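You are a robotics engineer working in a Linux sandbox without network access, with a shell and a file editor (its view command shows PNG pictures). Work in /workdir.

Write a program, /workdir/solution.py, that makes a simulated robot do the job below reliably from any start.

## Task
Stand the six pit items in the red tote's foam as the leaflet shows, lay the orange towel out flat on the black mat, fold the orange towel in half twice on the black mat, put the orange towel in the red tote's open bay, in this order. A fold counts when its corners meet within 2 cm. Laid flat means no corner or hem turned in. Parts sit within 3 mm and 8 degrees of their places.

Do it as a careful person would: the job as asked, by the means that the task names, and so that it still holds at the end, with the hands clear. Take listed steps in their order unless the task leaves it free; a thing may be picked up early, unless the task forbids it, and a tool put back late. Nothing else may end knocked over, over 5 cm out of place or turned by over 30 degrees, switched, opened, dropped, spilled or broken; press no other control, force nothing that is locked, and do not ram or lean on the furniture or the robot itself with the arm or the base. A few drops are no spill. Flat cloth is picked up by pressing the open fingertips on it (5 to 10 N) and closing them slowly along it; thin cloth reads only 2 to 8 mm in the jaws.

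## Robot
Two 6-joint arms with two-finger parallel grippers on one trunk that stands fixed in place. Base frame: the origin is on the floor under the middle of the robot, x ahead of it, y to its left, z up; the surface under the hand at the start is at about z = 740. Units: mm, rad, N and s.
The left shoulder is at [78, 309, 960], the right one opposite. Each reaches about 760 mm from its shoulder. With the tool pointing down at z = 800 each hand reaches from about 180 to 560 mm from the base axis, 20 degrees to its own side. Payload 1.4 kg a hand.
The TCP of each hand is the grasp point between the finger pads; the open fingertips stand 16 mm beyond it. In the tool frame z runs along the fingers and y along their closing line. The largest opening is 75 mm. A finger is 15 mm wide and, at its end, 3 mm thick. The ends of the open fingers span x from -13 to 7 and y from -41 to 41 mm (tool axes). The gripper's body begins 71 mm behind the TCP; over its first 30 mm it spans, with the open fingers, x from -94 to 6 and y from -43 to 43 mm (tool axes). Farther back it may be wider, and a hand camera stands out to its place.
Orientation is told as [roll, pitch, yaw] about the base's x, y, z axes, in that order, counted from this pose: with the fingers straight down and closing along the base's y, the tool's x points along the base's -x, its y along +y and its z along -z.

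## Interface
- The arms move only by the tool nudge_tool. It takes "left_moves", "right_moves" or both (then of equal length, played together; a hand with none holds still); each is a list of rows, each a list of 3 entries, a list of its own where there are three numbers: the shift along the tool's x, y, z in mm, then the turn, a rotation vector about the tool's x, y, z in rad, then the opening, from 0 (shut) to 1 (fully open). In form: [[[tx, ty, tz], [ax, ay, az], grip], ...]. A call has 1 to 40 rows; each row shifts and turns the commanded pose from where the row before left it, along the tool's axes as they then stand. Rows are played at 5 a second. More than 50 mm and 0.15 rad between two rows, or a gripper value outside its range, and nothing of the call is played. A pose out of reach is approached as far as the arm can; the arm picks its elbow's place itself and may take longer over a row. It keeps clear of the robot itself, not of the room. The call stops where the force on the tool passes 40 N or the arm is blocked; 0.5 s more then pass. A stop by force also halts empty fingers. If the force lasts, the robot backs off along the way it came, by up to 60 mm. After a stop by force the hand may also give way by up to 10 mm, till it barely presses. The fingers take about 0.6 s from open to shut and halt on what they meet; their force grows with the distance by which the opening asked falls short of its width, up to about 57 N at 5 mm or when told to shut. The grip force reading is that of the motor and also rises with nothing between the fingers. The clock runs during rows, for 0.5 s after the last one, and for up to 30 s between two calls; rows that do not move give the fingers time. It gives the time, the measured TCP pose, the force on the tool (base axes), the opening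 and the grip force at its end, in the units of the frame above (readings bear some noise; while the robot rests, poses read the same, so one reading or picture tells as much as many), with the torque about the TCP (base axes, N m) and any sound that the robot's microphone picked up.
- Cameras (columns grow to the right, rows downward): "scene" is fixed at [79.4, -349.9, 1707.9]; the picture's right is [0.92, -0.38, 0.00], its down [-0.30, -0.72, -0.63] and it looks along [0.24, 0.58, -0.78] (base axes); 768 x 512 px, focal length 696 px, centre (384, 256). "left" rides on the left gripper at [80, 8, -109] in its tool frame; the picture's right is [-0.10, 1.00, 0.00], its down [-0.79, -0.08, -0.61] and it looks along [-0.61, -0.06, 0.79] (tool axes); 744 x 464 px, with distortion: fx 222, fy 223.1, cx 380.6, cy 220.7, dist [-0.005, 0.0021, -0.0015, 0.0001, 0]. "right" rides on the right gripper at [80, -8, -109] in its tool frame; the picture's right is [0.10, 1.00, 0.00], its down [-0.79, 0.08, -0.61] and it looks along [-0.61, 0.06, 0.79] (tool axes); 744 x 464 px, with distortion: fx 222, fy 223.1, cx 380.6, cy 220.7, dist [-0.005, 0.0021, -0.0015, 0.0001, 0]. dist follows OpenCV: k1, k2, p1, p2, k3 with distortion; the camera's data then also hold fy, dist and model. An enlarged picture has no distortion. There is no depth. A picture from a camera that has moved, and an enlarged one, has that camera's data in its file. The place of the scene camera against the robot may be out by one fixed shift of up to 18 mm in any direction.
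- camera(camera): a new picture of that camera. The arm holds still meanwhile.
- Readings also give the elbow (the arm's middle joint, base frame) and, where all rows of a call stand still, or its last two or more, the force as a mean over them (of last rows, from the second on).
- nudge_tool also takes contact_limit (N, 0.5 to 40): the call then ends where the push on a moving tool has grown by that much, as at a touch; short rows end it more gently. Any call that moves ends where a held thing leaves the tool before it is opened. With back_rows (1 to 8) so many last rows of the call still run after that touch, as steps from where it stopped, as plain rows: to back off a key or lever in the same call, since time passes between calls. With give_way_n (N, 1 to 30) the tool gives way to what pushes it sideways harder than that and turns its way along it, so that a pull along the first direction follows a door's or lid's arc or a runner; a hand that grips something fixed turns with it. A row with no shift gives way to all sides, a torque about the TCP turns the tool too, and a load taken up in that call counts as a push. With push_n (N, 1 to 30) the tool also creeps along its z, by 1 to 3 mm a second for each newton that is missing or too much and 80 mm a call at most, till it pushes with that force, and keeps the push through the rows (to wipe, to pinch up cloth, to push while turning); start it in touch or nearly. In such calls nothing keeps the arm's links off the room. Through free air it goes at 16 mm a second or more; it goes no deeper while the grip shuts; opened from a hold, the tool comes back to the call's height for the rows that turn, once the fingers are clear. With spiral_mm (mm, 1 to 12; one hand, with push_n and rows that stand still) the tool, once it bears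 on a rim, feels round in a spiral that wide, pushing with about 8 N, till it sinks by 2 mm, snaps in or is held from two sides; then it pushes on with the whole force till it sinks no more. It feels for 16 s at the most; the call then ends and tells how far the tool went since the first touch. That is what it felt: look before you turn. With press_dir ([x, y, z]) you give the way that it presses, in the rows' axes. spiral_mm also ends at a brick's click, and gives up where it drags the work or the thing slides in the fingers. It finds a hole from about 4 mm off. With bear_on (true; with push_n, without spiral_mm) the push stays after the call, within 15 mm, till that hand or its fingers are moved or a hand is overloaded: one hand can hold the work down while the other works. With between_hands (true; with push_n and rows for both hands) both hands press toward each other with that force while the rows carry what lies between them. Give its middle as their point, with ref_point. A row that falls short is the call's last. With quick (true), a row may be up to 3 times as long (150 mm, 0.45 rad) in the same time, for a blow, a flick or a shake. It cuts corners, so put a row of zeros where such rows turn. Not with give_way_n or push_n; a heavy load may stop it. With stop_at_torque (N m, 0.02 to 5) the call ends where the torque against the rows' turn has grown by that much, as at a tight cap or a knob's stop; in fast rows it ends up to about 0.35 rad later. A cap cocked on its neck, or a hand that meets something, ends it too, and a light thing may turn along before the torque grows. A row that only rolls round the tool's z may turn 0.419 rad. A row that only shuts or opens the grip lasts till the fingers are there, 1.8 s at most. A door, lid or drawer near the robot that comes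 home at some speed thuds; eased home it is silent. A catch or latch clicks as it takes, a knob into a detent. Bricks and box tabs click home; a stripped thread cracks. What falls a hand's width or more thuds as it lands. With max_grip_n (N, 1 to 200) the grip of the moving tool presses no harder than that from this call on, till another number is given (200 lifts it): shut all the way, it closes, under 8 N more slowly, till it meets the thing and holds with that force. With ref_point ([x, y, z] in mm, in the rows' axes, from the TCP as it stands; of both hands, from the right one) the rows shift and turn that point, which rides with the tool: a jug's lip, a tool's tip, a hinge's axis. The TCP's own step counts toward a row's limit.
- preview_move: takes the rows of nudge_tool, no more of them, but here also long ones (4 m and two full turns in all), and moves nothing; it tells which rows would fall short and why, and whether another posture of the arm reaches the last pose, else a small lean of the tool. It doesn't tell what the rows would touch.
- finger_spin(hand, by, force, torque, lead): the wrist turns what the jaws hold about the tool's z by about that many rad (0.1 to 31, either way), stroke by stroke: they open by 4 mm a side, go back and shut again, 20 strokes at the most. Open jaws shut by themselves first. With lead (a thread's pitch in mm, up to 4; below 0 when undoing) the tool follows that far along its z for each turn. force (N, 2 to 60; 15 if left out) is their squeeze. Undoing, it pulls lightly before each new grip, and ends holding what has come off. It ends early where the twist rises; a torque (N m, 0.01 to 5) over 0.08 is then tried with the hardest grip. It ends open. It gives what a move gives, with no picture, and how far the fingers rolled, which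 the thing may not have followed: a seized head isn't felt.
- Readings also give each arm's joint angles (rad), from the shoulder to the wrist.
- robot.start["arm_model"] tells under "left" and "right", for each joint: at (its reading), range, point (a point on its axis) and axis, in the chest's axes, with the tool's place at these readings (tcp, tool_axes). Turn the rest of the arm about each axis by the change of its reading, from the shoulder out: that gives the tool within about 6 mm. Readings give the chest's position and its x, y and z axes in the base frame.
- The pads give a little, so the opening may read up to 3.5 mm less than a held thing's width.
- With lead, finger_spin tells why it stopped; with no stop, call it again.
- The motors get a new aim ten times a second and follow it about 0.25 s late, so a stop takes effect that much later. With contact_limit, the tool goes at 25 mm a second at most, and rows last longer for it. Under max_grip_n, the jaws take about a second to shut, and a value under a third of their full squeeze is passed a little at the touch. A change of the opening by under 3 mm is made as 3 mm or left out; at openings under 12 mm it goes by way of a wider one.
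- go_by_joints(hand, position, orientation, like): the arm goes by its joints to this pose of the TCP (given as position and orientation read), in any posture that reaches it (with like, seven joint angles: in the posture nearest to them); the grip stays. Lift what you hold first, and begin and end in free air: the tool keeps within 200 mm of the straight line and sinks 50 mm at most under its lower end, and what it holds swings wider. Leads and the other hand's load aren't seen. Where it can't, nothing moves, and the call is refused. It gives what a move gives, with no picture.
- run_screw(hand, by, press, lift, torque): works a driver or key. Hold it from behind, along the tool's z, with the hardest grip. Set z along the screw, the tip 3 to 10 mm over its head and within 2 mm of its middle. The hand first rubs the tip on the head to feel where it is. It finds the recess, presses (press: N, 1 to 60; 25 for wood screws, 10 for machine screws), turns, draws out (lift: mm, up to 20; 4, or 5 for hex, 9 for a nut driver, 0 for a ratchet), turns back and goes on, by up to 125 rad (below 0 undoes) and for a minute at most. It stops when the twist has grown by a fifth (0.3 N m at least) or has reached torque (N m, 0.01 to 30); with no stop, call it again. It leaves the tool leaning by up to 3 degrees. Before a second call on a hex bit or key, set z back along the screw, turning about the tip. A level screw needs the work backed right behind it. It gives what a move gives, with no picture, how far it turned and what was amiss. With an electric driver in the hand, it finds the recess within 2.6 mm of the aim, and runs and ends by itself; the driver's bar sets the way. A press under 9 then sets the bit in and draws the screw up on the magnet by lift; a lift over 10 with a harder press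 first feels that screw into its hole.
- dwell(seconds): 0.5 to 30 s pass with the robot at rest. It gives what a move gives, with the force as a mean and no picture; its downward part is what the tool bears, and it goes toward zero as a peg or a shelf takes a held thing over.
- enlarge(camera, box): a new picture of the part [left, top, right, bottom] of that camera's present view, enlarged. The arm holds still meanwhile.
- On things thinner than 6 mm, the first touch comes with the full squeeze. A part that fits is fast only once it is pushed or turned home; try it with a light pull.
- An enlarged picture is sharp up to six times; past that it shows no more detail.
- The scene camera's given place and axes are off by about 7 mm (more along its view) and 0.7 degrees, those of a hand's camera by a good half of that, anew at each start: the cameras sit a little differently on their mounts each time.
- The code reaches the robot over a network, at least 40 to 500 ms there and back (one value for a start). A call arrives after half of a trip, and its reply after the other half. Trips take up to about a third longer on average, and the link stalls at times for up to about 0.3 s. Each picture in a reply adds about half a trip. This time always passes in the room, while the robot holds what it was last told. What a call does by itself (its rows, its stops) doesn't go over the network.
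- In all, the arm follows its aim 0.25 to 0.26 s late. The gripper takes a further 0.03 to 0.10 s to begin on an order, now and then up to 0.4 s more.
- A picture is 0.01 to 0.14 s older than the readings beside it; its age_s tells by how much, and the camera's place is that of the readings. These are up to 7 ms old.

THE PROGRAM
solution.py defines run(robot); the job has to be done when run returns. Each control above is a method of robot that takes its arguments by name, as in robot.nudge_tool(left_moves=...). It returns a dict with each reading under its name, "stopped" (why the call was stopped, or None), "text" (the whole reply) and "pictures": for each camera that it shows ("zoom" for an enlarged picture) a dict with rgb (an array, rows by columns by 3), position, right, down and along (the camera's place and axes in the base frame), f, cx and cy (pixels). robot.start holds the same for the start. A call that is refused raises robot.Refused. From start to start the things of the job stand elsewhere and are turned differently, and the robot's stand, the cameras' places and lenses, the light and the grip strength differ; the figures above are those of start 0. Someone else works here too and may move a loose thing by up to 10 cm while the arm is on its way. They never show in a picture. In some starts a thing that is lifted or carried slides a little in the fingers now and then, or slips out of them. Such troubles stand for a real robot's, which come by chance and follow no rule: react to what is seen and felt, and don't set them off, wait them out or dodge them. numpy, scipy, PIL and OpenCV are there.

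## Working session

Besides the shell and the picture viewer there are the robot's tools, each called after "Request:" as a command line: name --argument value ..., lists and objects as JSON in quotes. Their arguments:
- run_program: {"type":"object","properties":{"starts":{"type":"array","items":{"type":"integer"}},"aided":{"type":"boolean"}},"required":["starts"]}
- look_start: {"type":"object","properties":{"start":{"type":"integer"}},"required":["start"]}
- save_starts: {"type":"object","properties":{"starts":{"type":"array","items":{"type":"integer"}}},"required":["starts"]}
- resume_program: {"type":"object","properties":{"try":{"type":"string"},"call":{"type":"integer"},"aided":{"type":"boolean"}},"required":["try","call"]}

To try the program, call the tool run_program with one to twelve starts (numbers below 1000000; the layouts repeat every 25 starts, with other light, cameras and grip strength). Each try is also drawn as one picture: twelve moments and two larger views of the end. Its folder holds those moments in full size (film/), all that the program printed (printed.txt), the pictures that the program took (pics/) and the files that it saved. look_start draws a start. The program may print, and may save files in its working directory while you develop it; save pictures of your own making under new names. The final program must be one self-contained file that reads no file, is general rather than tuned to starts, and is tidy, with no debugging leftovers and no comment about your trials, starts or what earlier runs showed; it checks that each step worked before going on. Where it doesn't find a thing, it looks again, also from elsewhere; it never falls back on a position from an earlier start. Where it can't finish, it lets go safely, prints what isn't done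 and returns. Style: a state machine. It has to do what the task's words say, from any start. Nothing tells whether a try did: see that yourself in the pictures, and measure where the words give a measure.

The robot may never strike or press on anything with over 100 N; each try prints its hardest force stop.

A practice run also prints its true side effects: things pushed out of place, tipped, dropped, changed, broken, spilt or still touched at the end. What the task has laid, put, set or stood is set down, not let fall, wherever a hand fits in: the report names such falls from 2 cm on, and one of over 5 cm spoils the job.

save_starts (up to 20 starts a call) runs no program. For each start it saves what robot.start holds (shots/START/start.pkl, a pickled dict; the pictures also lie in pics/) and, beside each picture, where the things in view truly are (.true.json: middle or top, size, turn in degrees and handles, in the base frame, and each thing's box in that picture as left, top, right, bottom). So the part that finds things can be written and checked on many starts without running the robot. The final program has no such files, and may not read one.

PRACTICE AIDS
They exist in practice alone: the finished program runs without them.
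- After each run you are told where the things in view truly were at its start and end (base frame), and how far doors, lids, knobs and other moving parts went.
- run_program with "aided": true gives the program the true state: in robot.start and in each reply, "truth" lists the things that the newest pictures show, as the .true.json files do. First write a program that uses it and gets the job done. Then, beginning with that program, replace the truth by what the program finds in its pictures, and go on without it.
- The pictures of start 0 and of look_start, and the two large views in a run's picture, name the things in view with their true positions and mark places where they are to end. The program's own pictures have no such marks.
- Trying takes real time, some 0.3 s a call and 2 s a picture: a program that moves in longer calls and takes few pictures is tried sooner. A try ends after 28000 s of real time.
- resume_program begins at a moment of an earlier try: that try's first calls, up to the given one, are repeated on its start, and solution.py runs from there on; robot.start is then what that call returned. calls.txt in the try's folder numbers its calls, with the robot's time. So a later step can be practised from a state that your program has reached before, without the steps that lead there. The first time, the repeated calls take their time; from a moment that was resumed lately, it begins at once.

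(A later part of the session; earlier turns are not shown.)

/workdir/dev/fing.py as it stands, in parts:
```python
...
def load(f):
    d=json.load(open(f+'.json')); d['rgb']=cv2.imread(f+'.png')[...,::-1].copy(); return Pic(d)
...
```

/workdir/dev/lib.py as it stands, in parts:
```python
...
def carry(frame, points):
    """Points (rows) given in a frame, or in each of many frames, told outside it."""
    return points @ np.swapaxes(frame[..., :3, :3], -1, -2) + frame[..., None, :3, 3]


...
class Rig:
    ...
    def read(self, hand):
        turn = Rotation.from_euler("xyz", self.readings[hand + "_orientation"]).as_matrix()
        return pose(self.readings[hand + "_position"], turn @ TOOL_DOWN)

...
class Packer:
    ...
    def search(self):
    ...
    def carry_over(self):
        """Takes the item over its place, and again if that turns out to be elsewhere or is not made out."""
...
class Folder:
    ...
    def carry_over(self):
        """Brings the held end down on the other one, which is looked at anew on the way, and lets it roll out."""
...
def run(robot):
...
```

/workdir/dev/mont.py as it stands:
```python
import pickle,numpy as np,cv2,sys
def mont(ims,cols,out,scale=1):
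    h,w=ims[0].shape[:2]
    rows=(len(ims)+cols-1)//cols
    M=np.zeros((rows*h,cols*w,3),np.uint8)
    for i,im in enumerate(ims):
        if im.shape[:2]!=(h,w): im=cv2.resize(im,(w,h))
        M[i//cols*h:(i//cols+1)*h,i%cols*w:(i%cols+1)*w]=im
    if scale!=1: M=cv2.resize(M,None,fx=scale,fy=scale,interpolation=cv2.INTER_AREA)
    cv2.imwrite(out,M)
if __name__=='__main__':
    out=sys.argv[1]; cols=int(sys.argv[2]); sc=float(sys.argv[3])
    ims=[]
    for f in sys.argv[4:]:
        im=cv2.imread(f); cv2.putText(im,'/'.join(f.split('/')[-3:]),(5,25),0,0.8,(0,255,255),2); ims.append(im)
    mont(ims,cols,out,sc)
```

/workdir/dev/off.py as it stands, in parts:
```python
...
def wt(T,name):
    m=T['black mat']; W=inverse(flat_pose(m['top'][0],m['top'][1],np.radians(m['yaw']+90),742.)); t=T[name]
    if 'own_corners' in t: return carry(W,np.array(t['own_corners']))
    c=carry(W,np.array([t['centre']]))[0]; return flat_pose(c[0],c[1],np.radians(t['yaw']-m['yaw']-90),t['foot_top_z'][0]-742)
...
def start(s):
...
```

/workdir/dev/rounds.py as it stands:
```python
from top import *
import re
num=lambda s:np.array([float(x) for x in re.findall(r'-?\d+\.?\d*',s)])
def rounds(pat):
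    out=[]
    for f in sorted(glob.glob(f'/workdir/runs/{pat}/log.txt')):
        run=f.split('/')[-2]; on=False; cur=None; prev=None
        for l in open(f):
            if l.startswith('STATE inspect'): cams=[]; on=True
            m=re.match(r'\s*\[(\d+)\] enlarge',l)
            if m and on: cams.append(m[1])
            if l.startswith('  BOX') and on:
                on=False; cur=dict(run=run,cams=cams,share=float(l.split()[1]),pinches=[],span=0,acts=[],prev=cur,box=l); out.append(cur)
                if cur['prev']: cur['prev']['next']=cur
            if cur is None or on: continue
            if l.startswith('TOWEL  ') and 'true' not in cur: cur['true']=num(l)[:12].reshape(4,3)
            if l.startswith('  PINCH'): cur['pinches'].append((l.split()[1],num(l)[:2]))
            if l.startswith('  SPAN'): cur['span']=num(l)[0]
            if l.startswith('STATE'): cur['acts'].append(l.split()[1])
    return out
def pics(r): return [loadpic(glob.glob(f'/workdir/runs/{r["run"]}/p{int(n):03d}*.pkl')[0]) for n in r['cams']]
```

```bash
cd /workdir/dev; cat t_f2.py; python3 t_f2.py '090*' 2>&1 | cut -c1-220 | head -40; cat t_rg.py; python3 t_rg.py '090*' 2>&1 | cut -c1-200 | head -30; cat pk.py seq.py
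```

```text
from rounds import *
def cases(pat):
    for f in sorted(glob.glob(f'/workdir/runs/{pat}/log.txt')):
        run=f.split('/')[-2]; on=False
        for l in open(f):
            if l.startswith('STATE'): on='check_folds' in l; cams=[]
            m=re.match(r'\s*\[(\d+)\] enlarge',l)
            if m and on: cams.append(m[1])
            if on and 'GAP' in l: yield dict(run=run,cams=cams,gap=l.strip(),folds=1 if 'pairs' in l else 2)
if __name__=='__main__':
  ims=[]
  for r in [c for p in sys.argv[1:] for c in cases(p)]:
    if r['folds']!=2: continue
    try: ps=pics(r); s=Spread(ps,4)
    except Exception as e: continue
    mid,to,sides=s.box(np.pi/2); bc=s.box_corners(to); cs=[s.corner_like(c,25) for c in bc]
    T=wt(ps[-1].d['truth'],'orange towel'); g=max(length(a[:2]-b[:2]) for a in T for b in T)
    print(r['run'],r['cams'],'gap %.0f'%g,'sides',sides.round(),'hem side %.0f'%length(cs[1].place-cs[3].place),'fold side %.0f'%length(cs[0].place-cs[2].place),'open end %.0f'%length(cs[2].place-cs[3].place),'ridge %.0f'%length(cs[0].place-cs[1].place),[int(c.blunt) for c in bc],s.is_neat(2),((T[:,:2]-bc[3].place)@axes(to).T)[T[:,2].argsort()].round().astype(int).tolist())
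    G2=np.stack(np.meshgrid(np.arange(100,-100,-.5),np.arange(130,-130,-.5),indexing='ij'),-1)@axes(to-np.pi/2)+mid
    p=ps[0]; px=p.project(at_height(G2,15.)); im=np.ascontiguousarray(np.uint8(p.sample(p.rgb,px))[...,::-1]); cv2.putText(im,f"{r['run']} gap {g:.0f}",(5,25),0,0.8,(255,255,255),2); ims.append(im)
  mont(ims[-24:],6,'/tmp/m.png',0.58)
090_start175 ['484', '487'] gap 26 sides [200. 144.] hem side 199 fold side 193 open end 124 ridge 137 [8, 5, 6, 15] True [[-20, 2], [-5, -5], [-6, -8], [0, -15]]
090_start177 ['403', '406'] gap 10 sides [198. 142.] hem side 198 fold side 176 open end 139 ridge 140 [15, 4, 7, 7] True [[-7, -1], [0, -8], [-7, -2], [-10, -4]]
090_start178 ['491', '494'] gap 14 sides [196. 139.] hem side 196 fold side 182 open end 139 ridge 135 [12, 5, 4, 6] True [[-5, -3], [1, -9], [-6, 1], [-10, 0]]
090_start179 ['576', '579'] gap 21 sides [201. 150.] hem side 196 fold side 199 open end 140 ridge 152 [5, 3, 1, 11] True [[-13, -12], [-1, -29], [-5, -22], [-2, -10]]
090_start180 ['538', '541'] gap 16 sides [203. 140.] hem side 201 fold side 189 open end 135 ridge 139 [6, 3, 8, 5] True [[-17, 0], [-10, -5], [-1, -4], [-10, -5]]
090_start180 ['902', '905'] gap 18 sides [197. 140.] hem side 195 fold side 182 open end 130 ridge 136 [9, 6, 7, 8] True [[-15, 0], [-5, -6], [-1, -8], [-3, -14]]
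090_start181 ['565', '568'] gap 14 sides [191. 147.] hem side 184 fold side 190 open end 143 ridge 145 [6, 4, 2, 9] True [[2, -2], [6, -7], [-6, -10], [-7, -12]]
090_start181 ['929', '932'] gap 26 sides [194. 149.] hem side 194 fold side 188 open end 128 ridge 149 [3, 4, 8, 14] True [[-1, -7], [12, -19], [-12, -8], [-7, -13]]
090_start188 ['605'] gap 29 sides [203. 142.] hem side 183 fold side 187 open end 119 ridge 139 [9, 1, 27, 13] True [[-9, 0], [-6, -7], [-27, -24], [-14, -12]]
090_start188 ['885'] gap 19 sides [198. 160.] hem side 200 fold side 196 open end 145 ridge 143 [17, 5, 1, 12] True [[-9, 0], [-1, -13], [-1, -13], [-8, -19]]
090_start193 ['480', '483'] gap 20 sides [198. 145.] hem side 189 fold side 181 open end 145 ridge 140 [12, 3, 5, 8] True [[-3, -1], [2, -13], [-7, -3], [-13, -1]]
090_start195 ['588', '591'] gap 34 sides [202. 146.] hem side 187 fold side 198 open end 137 ridge 147 [8, 2, 3, 18] True [[-6, -7], [4, -37], [-15, -8], [-16, -10]]
090_start195 ['927', '930'] gap 19 sides [194. 143.] hem side 190 fold side 195 open end 142 ridge 138 [7, 3, 7, 4] True [[-1, -4], [10, -13], [-5, -4], [-7, -5]]
090_start196 ['606', '609'] gap 20 sides [203. 143.] hem side 203 fold side 183 open end 132 ridge 144 [14, 1, 5, 9] True [[-18, -1], [-12, -8], [0, -9], [-6, -8]]
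090_start196 ['805'] gap 20 sides [204. 144.] hem side 203 fold side 188 open end 136 ridge 144 [12, 4, 2, 7] True [[-21, -2], [-10, -7], [-3, -3], [-4, -11]]
090_start197 ['437', '440'] gap 15 sides [196. 143.] hem side 191 fold side 180 open end 140 ridge 146 [11, 2, 9, 6] True [[-6, -10], [-1, -15], [-6, -1], [-3, -10]]
from off import *
import re
for f in sorted(sum((glob.glob(f'/workdir/runs/{p}/log.txt') for p in sys.argv[1:]),[])):
    L=open(f).read(); run=f.split('/')[-2]
    for m in re.finditer(r'STATE take_ridge.*?\n(.*?)  PINCH (\w+) \[(.*?)\].*?lean (\S+) width (\S+)',L,re.S):
        b=m[1]; n=re.findall(r'\[(\d+)\] camera',b)[-1]; d=pickle.load(open(glob.glob(f[:-7]+f'p{int(n):03d}_*')[0],'rb')); g=np.array([float(x) for x in m[3].split()])
        ls=b.split('\n'); i=max(k for k,l in enumerate(ls) if '] camera' in l); pos=lambda l:carry(d['base'],np.array([eval(re.search(r' p(\[.*?\])',l)[1])]))[0]
        last=[l for l in ls[:i] if 'nudge' in l][-1]; T=d['tools'][m[2]]; off=T[:3,3]-pos(last)
        low=min((T[:3,:3]@[0,s*27.5,16] for s in(1,-1)),key=lambda v:v[2]); o=[]
        for l in [l for l in ls[i:] if 'nudge' in l][-4:-1]:
            w=float(re.search(r' w(\S+)',l)[1]); lw=min((T[:3,:3]@[0,s*w/2,16] for s in(1,-1)),key=lambda v:v[2]); p=pos(l)+off+lw
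            o.append('y%4.0f z%3.0f F%s%s'%(p[1]-g[1],p[2],np.round(d['base'][:3,:3]@eval(re.search(r' F(\[.*?\])',l)[1]))[1:].astype(int),' STOP' if 'stopped' in l else ''))
        print(run[:3],run[9:],m[2][0],'w',m[5],'lean',m[4],'tilt %.0f'%np.degrees(np.arctan2(T[1,2],-T[2,2])),' | '.join(o))
090 175 l w 2.3 lean 12.0 tilt 59 y -36 z  3 F[-1  7] | y -29 z  3 F[-1  0] STOP | y -26 z  7 F[1 3]
090 177 r w 8.8 lean 0.0 tilt 59 y -37 z  4 F[ 0 -1] STOP | y  -4 z  4 F[-3  3] | y   5 z 11 F[1 3]
090 178 r w 9.8 lean -3.0 tilt 59 y -34 z  4 F[0 1] | y  -7 z  4 F[-7  6] | y   4 z  7 F[-2  3]
090 179 l w 3.0 lean 12.0 tilt 60 y -35 z  3 F[-1  5] | y -22 z  3 F[1 0] STOP | y -19 z  8 F[2 4]
090 181 r w 8.8 lean -3.0 tilt 61 y -35 z  3 F[-2  2] | y   1 z  3 F[-8  6] | y   5 z  5 F[0 1] STOP
090 188 r w 8.4 lean 0.0 tilt 60 y -36 z  2 F[-6  7] | y  -2 z  2 F[-6  7] | y  10 z  7 F[-2  5]
090 193 r w 7.6 lean 6.0 tilt 60 y -36 z  2 F[-3  4] | y  -9 z  3 F[-8  5] | y   5 z 10 F[0 4]
090 195 r w 4.8 lean 0.0 tilt 60 y -36 z  3 F[-4  7] | y -21 z  4 F[-1  0] STOP | y -18 z 12 F[2 3]
090 197 r w 9.1 lean -3.0 tilt 60 y -36 z  4 F[-2  2] | y -10 z  3 F[-3  2] | y   5 z  5 F[-3  6]
import sys
from show import *
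# pk.py run:call ... : first picture at/after call
ims=[]
for a in sys.argv[3:]:
    run,n=a.split(':'); 
    for n in n.split(','):
        g=[f for f in sorted(glob.glob(f'/workdir/runs/{run}*/p*.pkl'),key=lambda f:int(re.search(r'/p(\d+)_',f)[1])) if int(re.search(r'/p(\d+)_',f)[1])>=int(n)]
        p=loadpic(g[0]); im=bgr(p)
        if 'orange towel' in p.d['truth'] and 'black mat' in p.d['truth']:
            for i,u in enumerate(p.project(wt(p.d['truth'],'orange towel'))):
                cv2.circle(im,np.int32(u).tolist(),4,(0,255,0),1)
        s=min(744/im.shape[1],464/im.shape[0]); im=cv2.resize(im,None,fx=s,fy=s); o=np.zeros((464,744,3),np.uint8); o[:im.shape[0],:im.shape[1]]=im[:464,:744]
        cv2.putText(o,run[-7:]+' '+g[0].split('/')[-1][:-4],(5,22),0,0.7,(0,255,255),2); ims.append(o)
mont(ims,int(sys.argv[1]),'/tmp/m.png',float(sys.argv[2]))
"""seq.py cols scale run... : top view at every survey, with the pinches that followed"""
from top import *
import re
ims=[]
for run in sys.argv[3:]:
    run,_,sl=run.partition(':'); L=open(glob.glob(f'/workdir/runs/{run}/log.txt')[0]).read().split('\n'); cams=[]; mine=[]; on=False; y=0
    for l in L:
        if l.startswith(('STATE inspect','STATE check_')): cams=[]; on=True
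        m=re.match(r'\s*\[(\d+)\] camera camera=(left|right)',l)
        if m and on: cams.append(m[1])
        if l.startswith('  BOX') and cams: mine.append(top('/'.join([run]+cams))); on=False; y=45; cv2.putText(mine[-1],l.split()[1],(5,y),0,0.8,(255,255,255),2)
        m=re.match(r'\s*PINCH (\w+) \[\s*(\S+)\s+(\S+)\s*\] closing (\S+)',l)
        if m and mine:
            c=np.array([float(m[2]),float(m[3])]); d=26*bearing(np.radians(float(m[4])))
            cv2.line(mine[-1],*[[int(290-p[1]),int(230-p[0])] for p in (c-d,c+d)],(255,255,0) if m[1]=='left' else (0,0,255),3)
        if mine and not on and l.startswith(('STATE','  SPAN','Setb')): y+=24; cv2.putText(mine[-1],l.split()[1] if l[:4]!='Setb' else l[9:50],(5,y),0,0.7,(255,255,255),2)
    ims+=eval(f'mine[{sl.replace("-",":") or ":"}]')
mont(ims,int(sys.argv[1]),'/tmp/m.png',float(sys.argv[2]))
```

```bash
cd /workdir/dev; cat > t_f3.py <<'E'
from off import *
import re
def pk(f,n): return pickle.load(open(glob.glob(f[:-7]+f'p{int(n):03d}_*')[0],'rb'))
for f in sorted(sum((glob.glob(f'/workdir/runs/{p}/log.txt') for p in sys.argv[1:]),[])):
    L=open(f).read(); run=f.split('/')[-2]
    for m in re.finditer(r'  PINCH (\w+) \[([^\n]*?)\][^\n]*?closing (\S+) lean (\S+) width (\S+)[^\n]*\nSTATE carry_over[^\n]*\n(.*?)STATE (\w+)(.*?)GAP',L,re.S):
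        if m[7]!='check_folds': continue
        h=m[1]; b=m[6]; g=np.array([float(x) for x in m[2].split()])
        d0=pk(f,re.findall(r'\[(\d+)\] camera',L[:m.start()])[-1]); T0=wt(d0['truth'],'orange towel')
        R=np.argsort(T0[:,1])[:2]; Lf=np.argsort(T0[:,1])[2:]
        d=pk(f,re.findall(r'\[(\d+)\] camera',b)[-1]); T1=wt(d['truth'],'orange towel'); T2=wt(pk(f,re.findall(r'\[(\d+)\] camera',m[8])[-1])['truth'],'orange towel')
        o=[*Lf[np.argsort(T2[Lf,2])],*R[np.argsort(T2[R,2])]]; T0,T1,T2=T0[o],T1[o],T2[o]
        ls=b.split('\n'); i=max(k for k,l in enumerate(ls) if '] camera' in l); pos=lambda l:carry(d['base'],np.array([eval(re.search(r' p(\[.*?\])',l)[1])]))[0]
        T=d['tools'][h]; off=T[:3,3]+16*T[:3,2]-pos([l for l in ls[:i] if 'nudge' in l][-1])
        nd=[l for l in ls[i:] if 'nudge' in l]; k=[j for j,l in enumerate(nd) if float(re.search(r' w(\S+)',l)[1])>20][0]; tip=pos(nd[k-1])+off; out=pos(nd[k])+off
        I=lambda v:'(%3d,%3d)'%tuple(np.round(v[:2]))
        print(run[1:3],run[9:].ljust(3),h[0],'cl%4d ln%3d w%4.1f'%(float(m[3])%180-90,float(m[4]),float(m[5])),'pinch-c2,c3',I(g-T0[2,:2]),I(g-T0[3,:2]),'z(%5.2f,%5.2f)'%tuple(T[:2,2]),'tip-c0',I(tip-T2[0]),'z%d'%tip[2],'out',I(out-tip),'c2,c3-tip',I(T2[2]-tip),I(T2[3]-tip),'c0 moved',I(T2[0]-T1[0]),'c1',I(T2[1]-T2[0]))
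E
python3 t_f3.py '08[4-9]*' '090*' 2>&1 | cut -c1-200
```

```text
84 100 l cl   1 ln  6 w 7.2 pinch-c2,c3 ( 43, -1) ( 45, 23) z( 0.13,-0.41) tip-c0 ( 51,-30) z32 out ( -6, 27) c2,c3-tip (-46, 36) (-48, 35) c0 moved (  0,  1) c1 (  5,  6)
84 102 l cl  -4 ln  0 w 8.6 pinch-c2,c3 ( 47, 11) ( 46, 25) z(-0.00,-0.41) tip-c0 ( 49,-38) z33 out ( -8, 27) c2,c3-tip (-42, 46) (-43, 37) c0 moved ( -1,  2) c1 (  0,  5)
84 112 l cl   2 ln 24 w 7.3 pinch-c2,c3 ( 47,  7) ( 45, 25) z( 0.43,-0.38) tip-c0 ( 53,-43) z29 out ( -5, 35) c2,c3-tip (-49, 29) (-49, 25) c0 moved ( -3,  9) c1 (  7,  4)
84 113 l cl   1 ln 24 w 6.7 pinch-c2,c3 ( 44,  2) ( 45, 19) z( 0.50,-0.29) tip-c0 ( 49,-31) z34 out ( -2, 28) c2,c3-tip (-43, 41) (-44, 34) c0 moved ( -1, -1) c1 (  1,  6)
84 114 l cl   1 ln  0 w 8.1 pinch-c2,c3 ( 45, 16) ( 45, 28) z( 0.01,-0.40) tip-c0 ( 49,-34) z32 out ( -5, 28) c2,c3-tip (-51, 41) (-54, 33) c0 moved (  0,  3) c1 ( -3,  3)
84 121 l cl   2 ln  6 w 8.1 pinch-c2,c3 ( 42, 16) ( 45, 26) z( 0.13,-0.43) tip-c0 ( 50,-37) z32 out ( -5, 32) c2,c3-tip (-44, 50) (-50, 33) c0 moved (  0,  1) c1 (  2,-10)
87 126 l cl   4 ln 18 w10.5 pinch-c2,c3 ( 46,  7) ( 42, 25) z( 0.34,-0.37) tip-c0 ( 50,-32) z34 out (  0, 31) c2,c3-tip (-51, 40) (-50, 31) c0 moved (  0,  0) c1 (  1,  3)
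87 138 l cl   0 ln 29 w 6.4 pinch-c2,c3 ( 43,  1) ( 45, 19) z( 0.56,-0.32) tip-c0 ( 45,-34) z30 out (  2, 31) c2,c3-tip (-45, 34) (-46, 31) c0 moved (  0,  0) c1 (  5,  8)
87 143 l cl   3 ln 24 w 6.3 pinch-c2,c3 ( 50, 11) ( 44, 30) z( 0.45,-0.35) tip-c0 ( 51,-46) z32 out ( -9, 30) c2,c3-tip (-45, 41) (-46, 29) c0 moved (  0, 11) c1 (  3, -1)
87 145 r cl   2 ln-12 w 7.6 pinch-c2,c3 ( 37,  6) ( 40, 19) z( 0.05, 0.02) tip-c0 ( 51,-35) z32 out (  2, 20) c2,c3-tip (-35, 50) (-42, 40) c0 moved (  1,  1) c1 (  1,  4)
88 156 l cl   0 ln 35 w 6.0 pinch-c2,c3 ( 42,  2) ( 44, 21) z( 0.67,-0.26) tip-c0 ( 46,-36) z29 out ( -4, 21) c2,c3-tip (-36, 44) (-40, 37) c0 moved (  0,  0) c1 (  6,  5)
88 163 l cl   2 ln 29 w11.1 pinch-c2,c3 ( 43, 22) ( 40,  6) z( 0.57,-0.31) tip-c0 ( 48,-37) z32 out ( -5, 28) c2,c3-tip (-43, 34) (-36, 45) c0 moved (  1,  1) c1 (  8,  4)
89 150 l cl   3 ln 12 w 6.8 pinch-c2,c3 ( 42,  3) ( 44, 24) z( 0.24,-0.40) tip-c0 ( 49,-30) z36 out ( -5, 28) c2,c3-tip (-43, 43) (-47, 35) c0 moved (  0,  1) c1 (  2,  5)
89 151 l cl   4 ln 18 w 7.8 pinch-c2,c3 ( 44, 16) ( 44, 29) z( 0.37,-0.36) tip-c0 ( 50,-34) z33 out ( -7, 27) c2,c3-tip (-47, 49) (-52, 31) c0 moved (  0,  1) c1 (  0, -7)
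89 151 l cl  -5 ln  0 w 8.3 pinch-c2,c3 ( 51,  9) ( 47, 25) z(-0.03,-0.42) tip-c0 ( 47,-37) z34 out ( -2, 30) c2,c3-tip (-40, 44) (-37, 34) c0 moved (  0,  0) c1 (  4,  4)
89 152 l cl   5 ln 18 w 6.8 pinch-c2,c3 ( 43, 21) ( 42, 29) z( 0.33,-0.36) tip-c0 ( 50,-34) z32 out ( -2, 27) c2,c3-tip (-47, 47) (-50, 31) c0 moved (  0,  0) c1 (  0, -3)
89 152 l cl   4 ln 18 w 8.3 pinch-c2,c3 ( 45, 27) ( 42, 22) z( 0.35,-0.38) tip-c0 ( 53,-35) z34 out ( -8, 31) c2,c3-tip (-50, 50) (-50, 32) c0 moved (  0,  0) c1 ( -1, -7)
89 153 l cl   4 ln 12 w 7.7 pinch-c2,c3 ( 44, 18) ( 39, 27) z( 0.24,-0.39) tip-c0 ( 47,-32) z32 out ( -1, 29) c2,c3-tip (-50, 52) (-46, 36) c0 moved (  0,  0) c1 ( -5, -5)
89 153 l cl   3 ln 12 w 7.7 pinch-c2,c3 ( 45, 19) ( 46, 24) z( 0.24,-0.40) tip-c0 ( 52,-33) z35 out ( -3, 28) c2,c3-tip (-49, 46) (-54, 35) c0 moved (  0,  0) c1 (  0, -1)
89 153 l cl   3 ln 12 w 8.3 pinch-c2,c3 ( 50,  8) ( 45, 27) z( 0.23,-0.38) tip-c0 ( 50,-36) z32 out ( -6, 29) c2,c3-tip (-53, 33) (-50, 32) c0 moved (  1,  4) c1 (  2,  4)
89 154 l cl   9 ln  0 w 7.0 pinch-c2,c3 ( 45,  4) ( 41, 24) z( 0.08,-0.42) tip-c0 ( 52,-26) z35 out (-10, 27) c2,c3-tip (-56, 11) (-52, 20) c0 moved (  0,  0) c1 (  3,  5)
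89 156 l cl  -5 ln 41 w 7.1 pinch-c2,c3 ( 44, -5) ( 46, 20) z( 0.72,-0.32) tip-c0 ( 44,-51) z36 out ( -3, 24) c2,c3-tip (-37, 58) (-44, 37) c0 moved (  0,  0) c1 ( -2, -6)
89 159 l cl   0 ln 29 w 6.9 pinch-c2,c3 ( 42,  0) ( 46, 20) z( 0.60,-0.23) tip-c0 ( 48,-34) z30 out (  1, 21) c2,c3-tip (-35, 41) (-39, 34) c0 moved (  0,  0) c1 (  8,  6)
89 162 l cl   4 ln 29 w 8.4 pinch-c2,c3 ( 50, 20) ( 45, 30) z( 0.54,-0.34) tip-c0 ( 50,-36) z35 out ( -5, 32) c2,c3-tip (-54, 36) (-50, 29) c0 moved (  0,  1) c1 ( -4, -2)
89 163 l cl  -3 ln 35 w 7.0 pinch-c2,c3 ( 45,  2) ( 50, 18) z( 0.66,-0.31) tip-c0 ( 50,-38) z28 out (  7, 34) c2,c3-tip (-64, 19) (-50, 35) c0 moved ( -1, -1) c1 ( -2, -1)
89 164 l cl   2 ln  6 w 8.7 pinch-c2,c3 ( 47, 13) ( 45, 25) z( 0.12,-0.43) tip-c0 ( 51,-38) z34 out ( -3, 32) c2,c3-tip (-44, 38) (-47, 31) c0 moved (  0,  1) c1 (  4, -2)
89 165 l cl  -3 ln  0 w 7.6 pinch-c2,c3 ( 47, 20) ( 46, 19) z(-0.02,-0.40) tip-c0 ( 42,-37) z34 out ( -3, 24) c2,c3-tip (-44, 42) (-38, 59) c0 moved (  0,  0) c1 ( -6, -5)
89 170 l cl  -2 ln 41 w 7.8 pinch-c2,c3 ( 39, 22) ( 37,  6) z( 0.66,-0.33) tip-c0 ( 47,-46) z34 out (  0, 33) c2,c3-tip (-38, 30) (-32, 36) c0 moved (  2,  5) c1 (  3, -3)
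89 170 r cl   0 ln-24 w10.1 pinch-c2,c3 ( 43, 11) ( 47, 21) z(-0.17, 0.13) tip-c0 ( 48,-50) z35 out ( -3, 17) c2,c3-tip (-31, 57) (-43, 43) c0 moved (  1, 10) c1 ( 13,  0)
90 175 l cl   0 ln  6 w 6.8 pinch-c2,c3 ( 59,  2) ( 51, 23) z( 0.11,-0.40) tip-c0 ( 66,-22) z35 out ( -2, 29) c2,c3-tip (-55, 36) (-48, 41) c0 moved (  0,  0) c1 (  8, 15)
90 177 l cl   7 ln 18 w 7.6 pinch-c2,c3 ( 44, 16) ( 37, 29) z( 0.37,-0.36) tip-c0 ( 51,-31) z33 out ( -5, 34) c2,c3-tip (-50, 31) (-48, 28) c0 moved (  0,  1) c1 (  6,  7)
90 178 l cl   6 ln  6 w 8.2 pinch-c2,c3 ( 47, 16) ( 42, 29) z( 0.15,-0.40) tip-c0 ( 51,-33) z36 out ( -8, 29) c2,c3-tip (-54, 32) (-53, 28) c0 moved (  0,  0) c1 (  6,  7)
90 179 l cl  -1 ln  6 w 7.0 pinch-c2,c3 ( 33, -3) ( 44, 23) z( 0.10,-0.41) tip-c0 ( 42,-26) z33 out ( -2, 27) c2,c3-tip (-32, 34) (-44, 37) c0 moved (  0,  0) c1 ( 17, 12)
90 180 l cl   5 ln 12 w 6.2 pinch-c2,c3 ( 46, 19) ( 40, 30) z( 0.23,-0.37) tip-c0 ( 54,-26) z33 out ( -1, 29) c2,c3-tip (-51, 42) (-50, 33) c0 moved (  0,  3) c1 (  4,  7)
90 180 l cl   2 ln  6 w 6.8 pinch-c2,c3 ( 49, 12) ( 41, 27) z( 0.12,-0.40) tip-c0 ( 56,-23) z31 out ( -5, 29) c2,c3-tip (-49, 37) (-43, 35) c0 moved (  0,  0) c1 (  5, 10)
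90 181 l cl   0 ln 35 w 7.4 pinch-c2,c3 ( 44, -1) ( 44, 22) z( 0.69,-0.24) tip-c0 ( 52,-39) z28 out (  0, 21) c2,c3-tip (-44, 30) (-41, 29) c0 moved ( -4, -3) c1 (  5,  4)
90 181 l cl   0 ln 35 w 6.2 pinch-c2,c3 ( 36,-27) ( 45, 23) z( 0.65,-0.28) tip-c0 ( 51,-37) z37 out ( -1, 20) c2,c3-tip (-50, 26) (-45, 31) c0 moved ( -4,  0) c1 ( 11, 13)
90 188 l cl   0 ln 29 w 7.2 pinch-c2,c3 ( 41, 20) ( 46,  1) z( 0.58,-0.33) tip-c0 ( 48,-37) z24 out (  1, 32) c2,c3-tip (-24, 19) (-36, 32) c0 moved ( -1,  0) c1 (  6,  4)
90 188 l cl  -1 ln 29 w 6.9 pinch-c2,c3 ( 46, 14) ( 33, 20) z( 0.55,-0.34) tip-c0 ( 48,-37) z27 out (  4, 28) c2,c3-tip (-35, 44) (-29, 38) c0 moved ( -1, -2) c1 ( 13,  8)
90 193 l cl   3 ln 24 w 8.3 pinch-c2,c3 ( 48, 13) ( 43, 26) z( 0.44,-0.37) tip-c0 ( 50,-37) z31 out ( -6, 32) c2,c3-tip (-48, 33) (-50, 27) c0 moved ( -1,  1) c1 ( 12,  6)
90 195 l cl -15 ln 41 w 6.5 pinch-c2,c3 ( 47,  3) ( 48, 22) z( 0.67,-0.47) tip-c0 ( 42,-46) z28 out ( -3, 34) c2,c3-tip (-41, 37) (-39, 35) c0 moved ( -1,  1) c1 ( 31,  7)
90 195 l cl -11 ln 41 w 6.9 pinch-c2,c3 ( 47,  7) ( 46, 21) z( 0.71,-0.41) tip-c0 ( 51,-39) z32 out ( -7, 31) c2,c3-tip (-51, 34) (-50, 32) c0 moved (  0,  0) c1 (  9, 11)
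90 196 l cl   5 ln 12 w 6.6 pinch-c2,c3 ( 47, 13) ( 41, 24) z( 0.26,-0.37) tip-c0 ( 57,-24) z34 out ( -8, 26) c2,c3-tip (-51, 43) (-51, 37) c0 moved (  0,  1) c1 (  6,  7)
90 196 l cl  -2 ln  0 w 7.4 pinch-c2,c3 ( 54,  1) ( 46, 22) z( 0.01,-0.40) tip-c0 ( 57,-28) z33 out ( -4, 24) c2,c3-tip (-55, 46) (-47, 45) c0 moved ( -1,  1) c1 (  6, 11)
90 197 l cl   3 ln 18 w 6.8 pinch-c2,c3 ( 57,  6) ( 48, 30) z( 0.34,-0.38) tip-c0 ( 54,-30) z33 out ( -8, 29) c2,c3-tip (-63, 30) (-54, 33) c0 moved (  0,  1) c1 (  5,  6)
```

```bash
cd /workdir/dev; grep -n -B7 "Setback" ../runs/090_start190/log.txt | grep -v " fix " | cut -c1-230 | head -44; for s in 175 179 195 181; do grep "force" ../runs/090_start$s/log.txt | grep stopped | cut -c1-420 | tail -1; done
```

```text
847-  [391] nudge_tool lx3 p[249.0, 385.8, 781.7] F[-0.6, 0.6, 0.8] w52.4 g0.1  t=748.0 real=2.5  
848-  [392] nudge_tool lx2 p[246.3, 383.5, 779.4] F[-0.7, 1.1, 1.1] w52.4 g0.2  t=749.2 real=2.0  
849-  [393] nudge_tool lx27 p[239.0, 371.6, 791.5] F[1.1, -1.8, -1.3] w4.2 g55.1 max_grip_n=200 t=755.9 real=13.8  
850-  PINCH left [-140.  174.] closing 90.0 lean -0.0 width 4.2 tips [-147.  161.   34.] true [-22, -13, 40]
851-STATE lay_under   call 393 real 1507
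852-  [394] nudge_tool lx10 p[286.4, 373.9, 1037.2] F[-1.5, -1.6, -4.0] w4.2 g55.6 rx10 p[284.4, 46.8, 1024.2] F[2.4, 2.9, 1.6] w0.0 g42.5 quick=False t=759.0 real=7.2  
853:Setback: the right hand does not hold the towel.
--
1057-  [502] nudge_tool lx4 p[245.0, 382.7, 782.8] F[-0.9, 0.9, -0.1] w51.9 g0.0  t=988.4 real=3.5  
1058-  [503] nudge_tool lx2 p[243.6, 382.4, 780.5] F[0.6, 0.6, 0.5] w51.9 g0.1  t=989.6 real=3.5  
1059-  [504] nudge_tool lx2 p[240.4, 381.7, 778.7] F[0.8, -0.9, 1.4] w51.9 g0.1  t=990.9 real=2.4  
1060-  [505] nudge_tool lx27 p[234.1, 371.8, 791.6] F[-0.1, -1.4, -1.5] w4.2 g55.1 max_grip_n=200 t=1008.6 real=30.9  
1061-  PINCH left [-145.  172.] closing 91.0 lean -0.0 width 4.2 tips [-152.  161.   34.] true [-25, -11, 40]
1062-STATE lay_under   call 505 real 2005
1063-  [506] nudge_tool lx10 p[288.1, 370.0, 1039.0] F[-2.4, 0.6, -2.6] w4.2 g54.9 rx10 p[285.0, 45.8, 1011.0] F[0.0, -0.4, -1.2] w0.0 g39.2 quick=False t=1011.8 real=6.0  
1064:Setback: the right hand does not hold the towel.
--
1250-  [603] nudge_tool lx4 p[230.0, 384.3, 780.7] F[-0.9, 1.3, 1.8] w52.0 g0.1  t=1212.2 real=2.4  
1251-  [604] nudge_tool lx2 p[229.8, 382.5, 779.4] F[-1.3, 0.0, 1.6] w52.0 g0.1  t=1213.4 real=1.9  
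1252-  [605] nudge_tool lx2 p[230.3, 382.6, 778.4] F[0.2, 0.7, 0.0] w52.0 g0.1  t=1214.7 real=2.1  
1253-  [606] nudge_tool lx27 p[226.4, 374.3, 792.0] F[0.3, -1.4, -1.8] w4.3 g54.2 max_grip_n=200 t=1222.5 real=16.9  
1254-  PINCH left [-155.  172.] closing 93.0 lean -0.0 width 4.3 tips [-160.  163.   35.] true [-28, -5, 40]
1255-  [607] nudge_tool lx14 p[338.1, 352.6, 1162.5] F[0.6, 1.5, -1.2] w4.3 g55.6 rx14 p[343.1, 62.9, 1152.4] F[-1.0, -0.3, -1.9] w0.0 g42.1 quick=False t=1226.4 real=7.4  
1256:Setback: the right hand does not hold the towel.
--
1423-  [695] camera camera=left t=None real=1.5  
1425-  [696] nudge_tool lx3 p[253.2, 383.3, 783.3] F[-0.4, 0.1, 0.5] w51.6 g0.1  t=1410.0 real=2.8  
1426-  [697] nudge_tool lx2 p[248.8, 381.9, 779.5] F[0.4, 0.7, 1.3] w51.6 g0.1  t=1411.2 real=1.6  
1427-  [698] nudge_tool lx27 p[242.0, 375.1, 791.9] F[-0.5, -0.9, -3.0] w6.2 g21.0 max_grip_n=200 t=1423.6 real=21.9  
1428-  PINCH left [-137.  172.] closing 91.0 lean -0.0 width 6.2 tips [-144.  165.   35.] true [-28, -4, 45]
1429-  [699] nudge_tool lx14 p[339.0, 354.4, 1160.6] F[-0.5, 0.5, -2.3] w6.0 g20.6 rx14 p[342.8, 59.9, 1151.9] F[-3.0, -2.9, -4.0] w0.0 g37.2 quick=False t=1427.6 real=6.8  
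1430:Setback: the right hand does not hold the towel.
--
1597-  [790] nudge_tool lx4 p[259.9, 383.6, 782.8] F[-0.2, 1.3, 1.4] w51.6 g0.1  t=1609.9 real=3.2  
1598-  [791] nudge_tool lx2 p[254.6, 380.8, 779.0] F[0.4, 1.1, 0.6] w51.6 g0.1  t=1611.2 real=2.1  
1599-  [792] nudge_tool lx27 p[248.7, 373.0, 790.5] F[0.3, -1.0, -1.9] w4.4 g54.9 max_grip_n=200 t=1619.2 real=12.3  
1600-  PINCH left [-131.  172.] closing 87.0 lean -0.0 width 4.4 tips [-138.  163.   33.] true [-23, -7, 31]
1601-STATE lay_under   call 792 real 3159
1602-  [793] nudge_tool lx10 p[288.2, 371.2, 1034.0] F[0.1, -2.0, -1.3] w4.4 g55.1 rx10 p[285.8, 47.9, 1023.5] F[-0.3, -1.0, -2.4] w0.0 g42.0 quick=False t=1622.3 real=5.4  
1603:Setback: the right hand does not hold the towel.
  [494] nudge_tool lx8 p[372.6, 375.8, 777.3] F[-0.4, -1.0, 0.5] w54.9 g0.0  t=963.0 real=0.8 stopped in row 6 (left hand): the force on the tool passed its limit at 40 N (the readings are from after the stop); the commanded pose is now the measured one 
  [586] nudge_tool lx8 p[380.4, 390.1, 772.8] F[-0.3, 0.9, 0.1] w55.0 g0.0  t=1022.5 real=1.0 stopped in row 7 (left hand): the force on the tool passed its limit at 40 N (the readings are from after the stop); the commanded pose is now the measured one 
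  [939] nudge_tool rx8 p[447.0, -203.2, 776.0] F[-0.9, -0.3, -0.4] w54.8 g0.1  t=1729.4 real=0.8 stopped in row 6 (right hand): the force on the tool passed its limit at 40 N (the readings are from after the stop); the commanded pose is now the measured one 
  [943] nudge_tool rx11 p[568.1, 38.1, 776.6] F[0.1, -0.4, 0.5] w42.6 g0.0  t=1805.0 real=2.6 stopped in row 3 (right hand): the force on the tool passed its limit at 40 N (the readings are from after the stop); the commanded pose is now the measured one 
```

```bash
cd /workdir/dev; grep -E "PINCH|Setback|STATE (take|lay_)" ../runs/090_start190/log.txt | cut -c1-150 | sed -n '12,52p'; sed -n '822,846p' ../runs/090_start190/log.txt | cut -c1-190
```

```text
  PINCH right [  16. -179.] closing 73.0 lean 6.0 width 4.2 tips [  12. -181.   23.] true [89, 44, 3] [-9, -4, 10]
STATE take_pair   call 355 real 1343
  PINCH left [-68.  82.] closing 121.0 lean 18.0 width 4.2 tips [-65.  74.  33.] true [-10, -15, 34]
STATE lay_out   call 365 real 1409
STATE take_hem   call 379 real 1466
  PINCH right [-148. -170.] closing 90.0 lean -0.0 width 51.5 tips [-145. -167.    4.] true [-11, -22, 2]
  PINCH left [-140.  174.] closing 90.0 lean -0.0 width 4.2 tips [-147.  161.   34.] true [-22, -13, 40]
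STATE lay_under   call 393 real 1507
Setback: the right hand does not hold the towel.
  PINCH left [-98. 165.] closing 92.0 lean 15.0 width 4.2 tips [-98. 165. 282.] true [10, 70, 96] [-16, 0, 283]
STATE take_pair   call 406 real 1579
  PINCH right [ -80. -172.] closing 62.0 lean 6.0 width 4.4 tips [ -82. -172.   26.] true [5, -59, 3] [74, 81, 2]
STATE take_pair   call 432 real 1720
  PINCH right [  44. -123.] closing 68.0 lean 30.0 width 3.9 tips [  43. -122.   34.] true [-19, 8, 31]
STATE take_pair   call 455 real 1820
  PINCH right [ -97. -101.] closing 68.0 lean -0.0 width 4.0 tips [ -98. -101.   25.] true [-13, 1, 14]
  PINCH left [ 19. 204.] closing 68.0 lean 30.0 width 3.9 tips [ 11. 192.  27.] true [-22, -6, 34]
STATE lay_out   call 475 real 1884
STATE take_hem   call 489 real 1936
  PINCH right [-142. -176.] closing 91.0 lean -6.0 width 52.4 tips [-139. -174.    3.] true [-10, -21, 2]
  PINCH left [-145.  172.] closing 91.0 lean -0.0 width 4.2 tips [-152.  161.   34.] true [-25, -11, 40]
STATE lay_under   call 505 real 2005
Setback: the right hand does not hold the towel.
  PINCH left [-96. 161.] closing 92.0 lean 16.0 width 4.2 tips [-96. 161. 283.] true [-19, 1, 283] [-28, 46, 92]
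STATE take_pair   call 518 real 2062
  PINCH right [ -74. -164.] closing 78.0 lean 6.0 width 6.5 tips [ -76. -159.   28.] true [34, -67, 14]
  PINCH left [32. 62.] closing 80.0 lean -0.0 width 4.4 tips [27. 59. 28.] true [-30, 13, 36]
STATE take_pair   call 566 real 2285
  PINCH right [ -24. -124.] closing 89.0 lean 24.0 width 4.0 tips [ -23. -120.   26.] true [59, -91, 7] [-20, -2, 31]
STATE lay_out   call 576 real 2334
STATE take_pair   call 590 real 2382
  PINCH right [-146. -164.] closing 93.0 lean -0.0 width 52.4 tips [-144. -162.    4.] true [-10, -22, 3]
  PINCH left [-155.  172.] closing 93.0 lean -0.0 width 4.3 tips [-160.  163.   35.] true [-28, -5, 40]
Setback: the right hand does not hold the towel.
  PINCH left [-42. 145.] closing 92.0 lean 37.0 width 4.3 tips [-42. 145. 410.] true [64, -33, 13] [56, 70, 244] [-23, 7, 401] [19, 26, 84]
STATE take_pair   call 622 real 2510
  PINCH right [  15. -207.] closing 95.0 lean -6.0 width 4.4 tips [  10. -204.   35.] true [-6, 2, 31]
STATE take_pair   call 650 real 2626
  PINCH right [-55. -36.] closing 41.0 lean -12.0 width 4.1 tips [-53. -38.  25.] true [-5, 5, 22]
  PINCH left [143. 222.] closing 51.0 lean 6.0 width 6.0 tips [133. 213.  19.] true [-21, -2, 14]
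STATE lay_out   call 670 real 2714
     fix right 86 1.00 d [-0. -0.  0.] [-0.4 -0.3  0.2] sd [0.5 0.8 0.6] tote [  -9.25 -391.83    0.  ]
  BOX 0.97 [-17.  -2.] [399. 283.] (-159,-190 0.1T) (-157,194 1.9T) (119,196 0.7T) (114,-203 0.0T)
TOWEL  [[114, -202, 3], [116, 193, 10], [-155, 195, 5], [-159, -191, 3]] 1.0
  NEAT 0 True cut [7, 4, 9, 5]
STATE take_hem   call 379 real 1466
  corner [-159. -190.] true-seen [0, -1, 3]
  corner [-157.  194.] true-seen [2, 1, 5]
  [380] nudge_tool rx11 p[232.7, 42.4, 858.9] F[-0.7, -0.9, -1.3] w51.6 g0.1 quick=False t=733.7 real=1.9  
  [381] camera camera=right t=None real=1.8  
     fix right 156 1.00 d [-0.   0.   0.2] [-1.3  0.2 -0.7] sd [0.3 0.4 0.4] tote [  -9.25 -391.8     0.  ]
  UNSEEN corner [-159. -190.] true-seen [0, -1, 3]
  [382] nudge_tool rx2 p[238.1, 41.0, 809.4] F[-1.0, -0.1, 1.0] w51.6 g0.1  t=735.8 real=0.9  
  [383] camera camera=right t=None real=1.5  
     fix right 119 0.99 d [-0.2 -0.1 -0.1] [ 0.1 -0.3 -0.1] sd [0.2 0.3 0.4] tote [  -9.25 -391.78    0.  ]
  [384] nudge_tool rx4 p[239.0, 45.8, 786.3] F[-1.2, -1.7, 0.6] w51.6 g0.1  t=738.1 real=0.9  
  [385] nudge_tool rx2 p[237.4, 46.5, 782.4] F[-0.9, -2.5, 0.2] w51.6 g0.0  t=739.3 real=0.7  
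  [386] nudge_tool rx27 p[239.0, 48.5, 765.0] F[0.5, 1.0, 4.4] w51.5 g0.2 max_grip_n=200 t=741.1 real=2.1  ["right hand out of reach, approached as far as the arm can: row 5 (row 5: the arm 
  PINCH right [-148. -170.] closing 90.0 lean -0.0 width 51.5 tips [-145. -167.    4.] true [-11, -22, 2]
  [387] nudge_tool lx8 p[236.5, 385.8, 855.6] F[0.0, 0.3, 0.9] w52.4 g0.2 quick=False t=744.0 real=4.7  
  [388] camera camera=left t=None real=1.8  
     fix left 92 1.00 d [-0.   0.   0.3] [-0.6  0.4  0.1] sd [0.4 0.6 0.7] tote [  -9.25 -391.79    0.  ]
  corner [-150.  196.] true-seen [-5, -1, 5]
  [389] nudge_tool lx2 p[242.9, 384.8, 800.1] F[0.3, 1.6, 0.3] w52.4 g0.0  t=746.0 real=3.0  
  [390] camera camera=left t=None real=1.7  
     fix left 82 1.00 d [-0.1 -0.  -0.2] [-0.  -0.1 -0. ] sd [0.3 0.5 0.6] tote [  -9.26 -391.79    0.  ]
```

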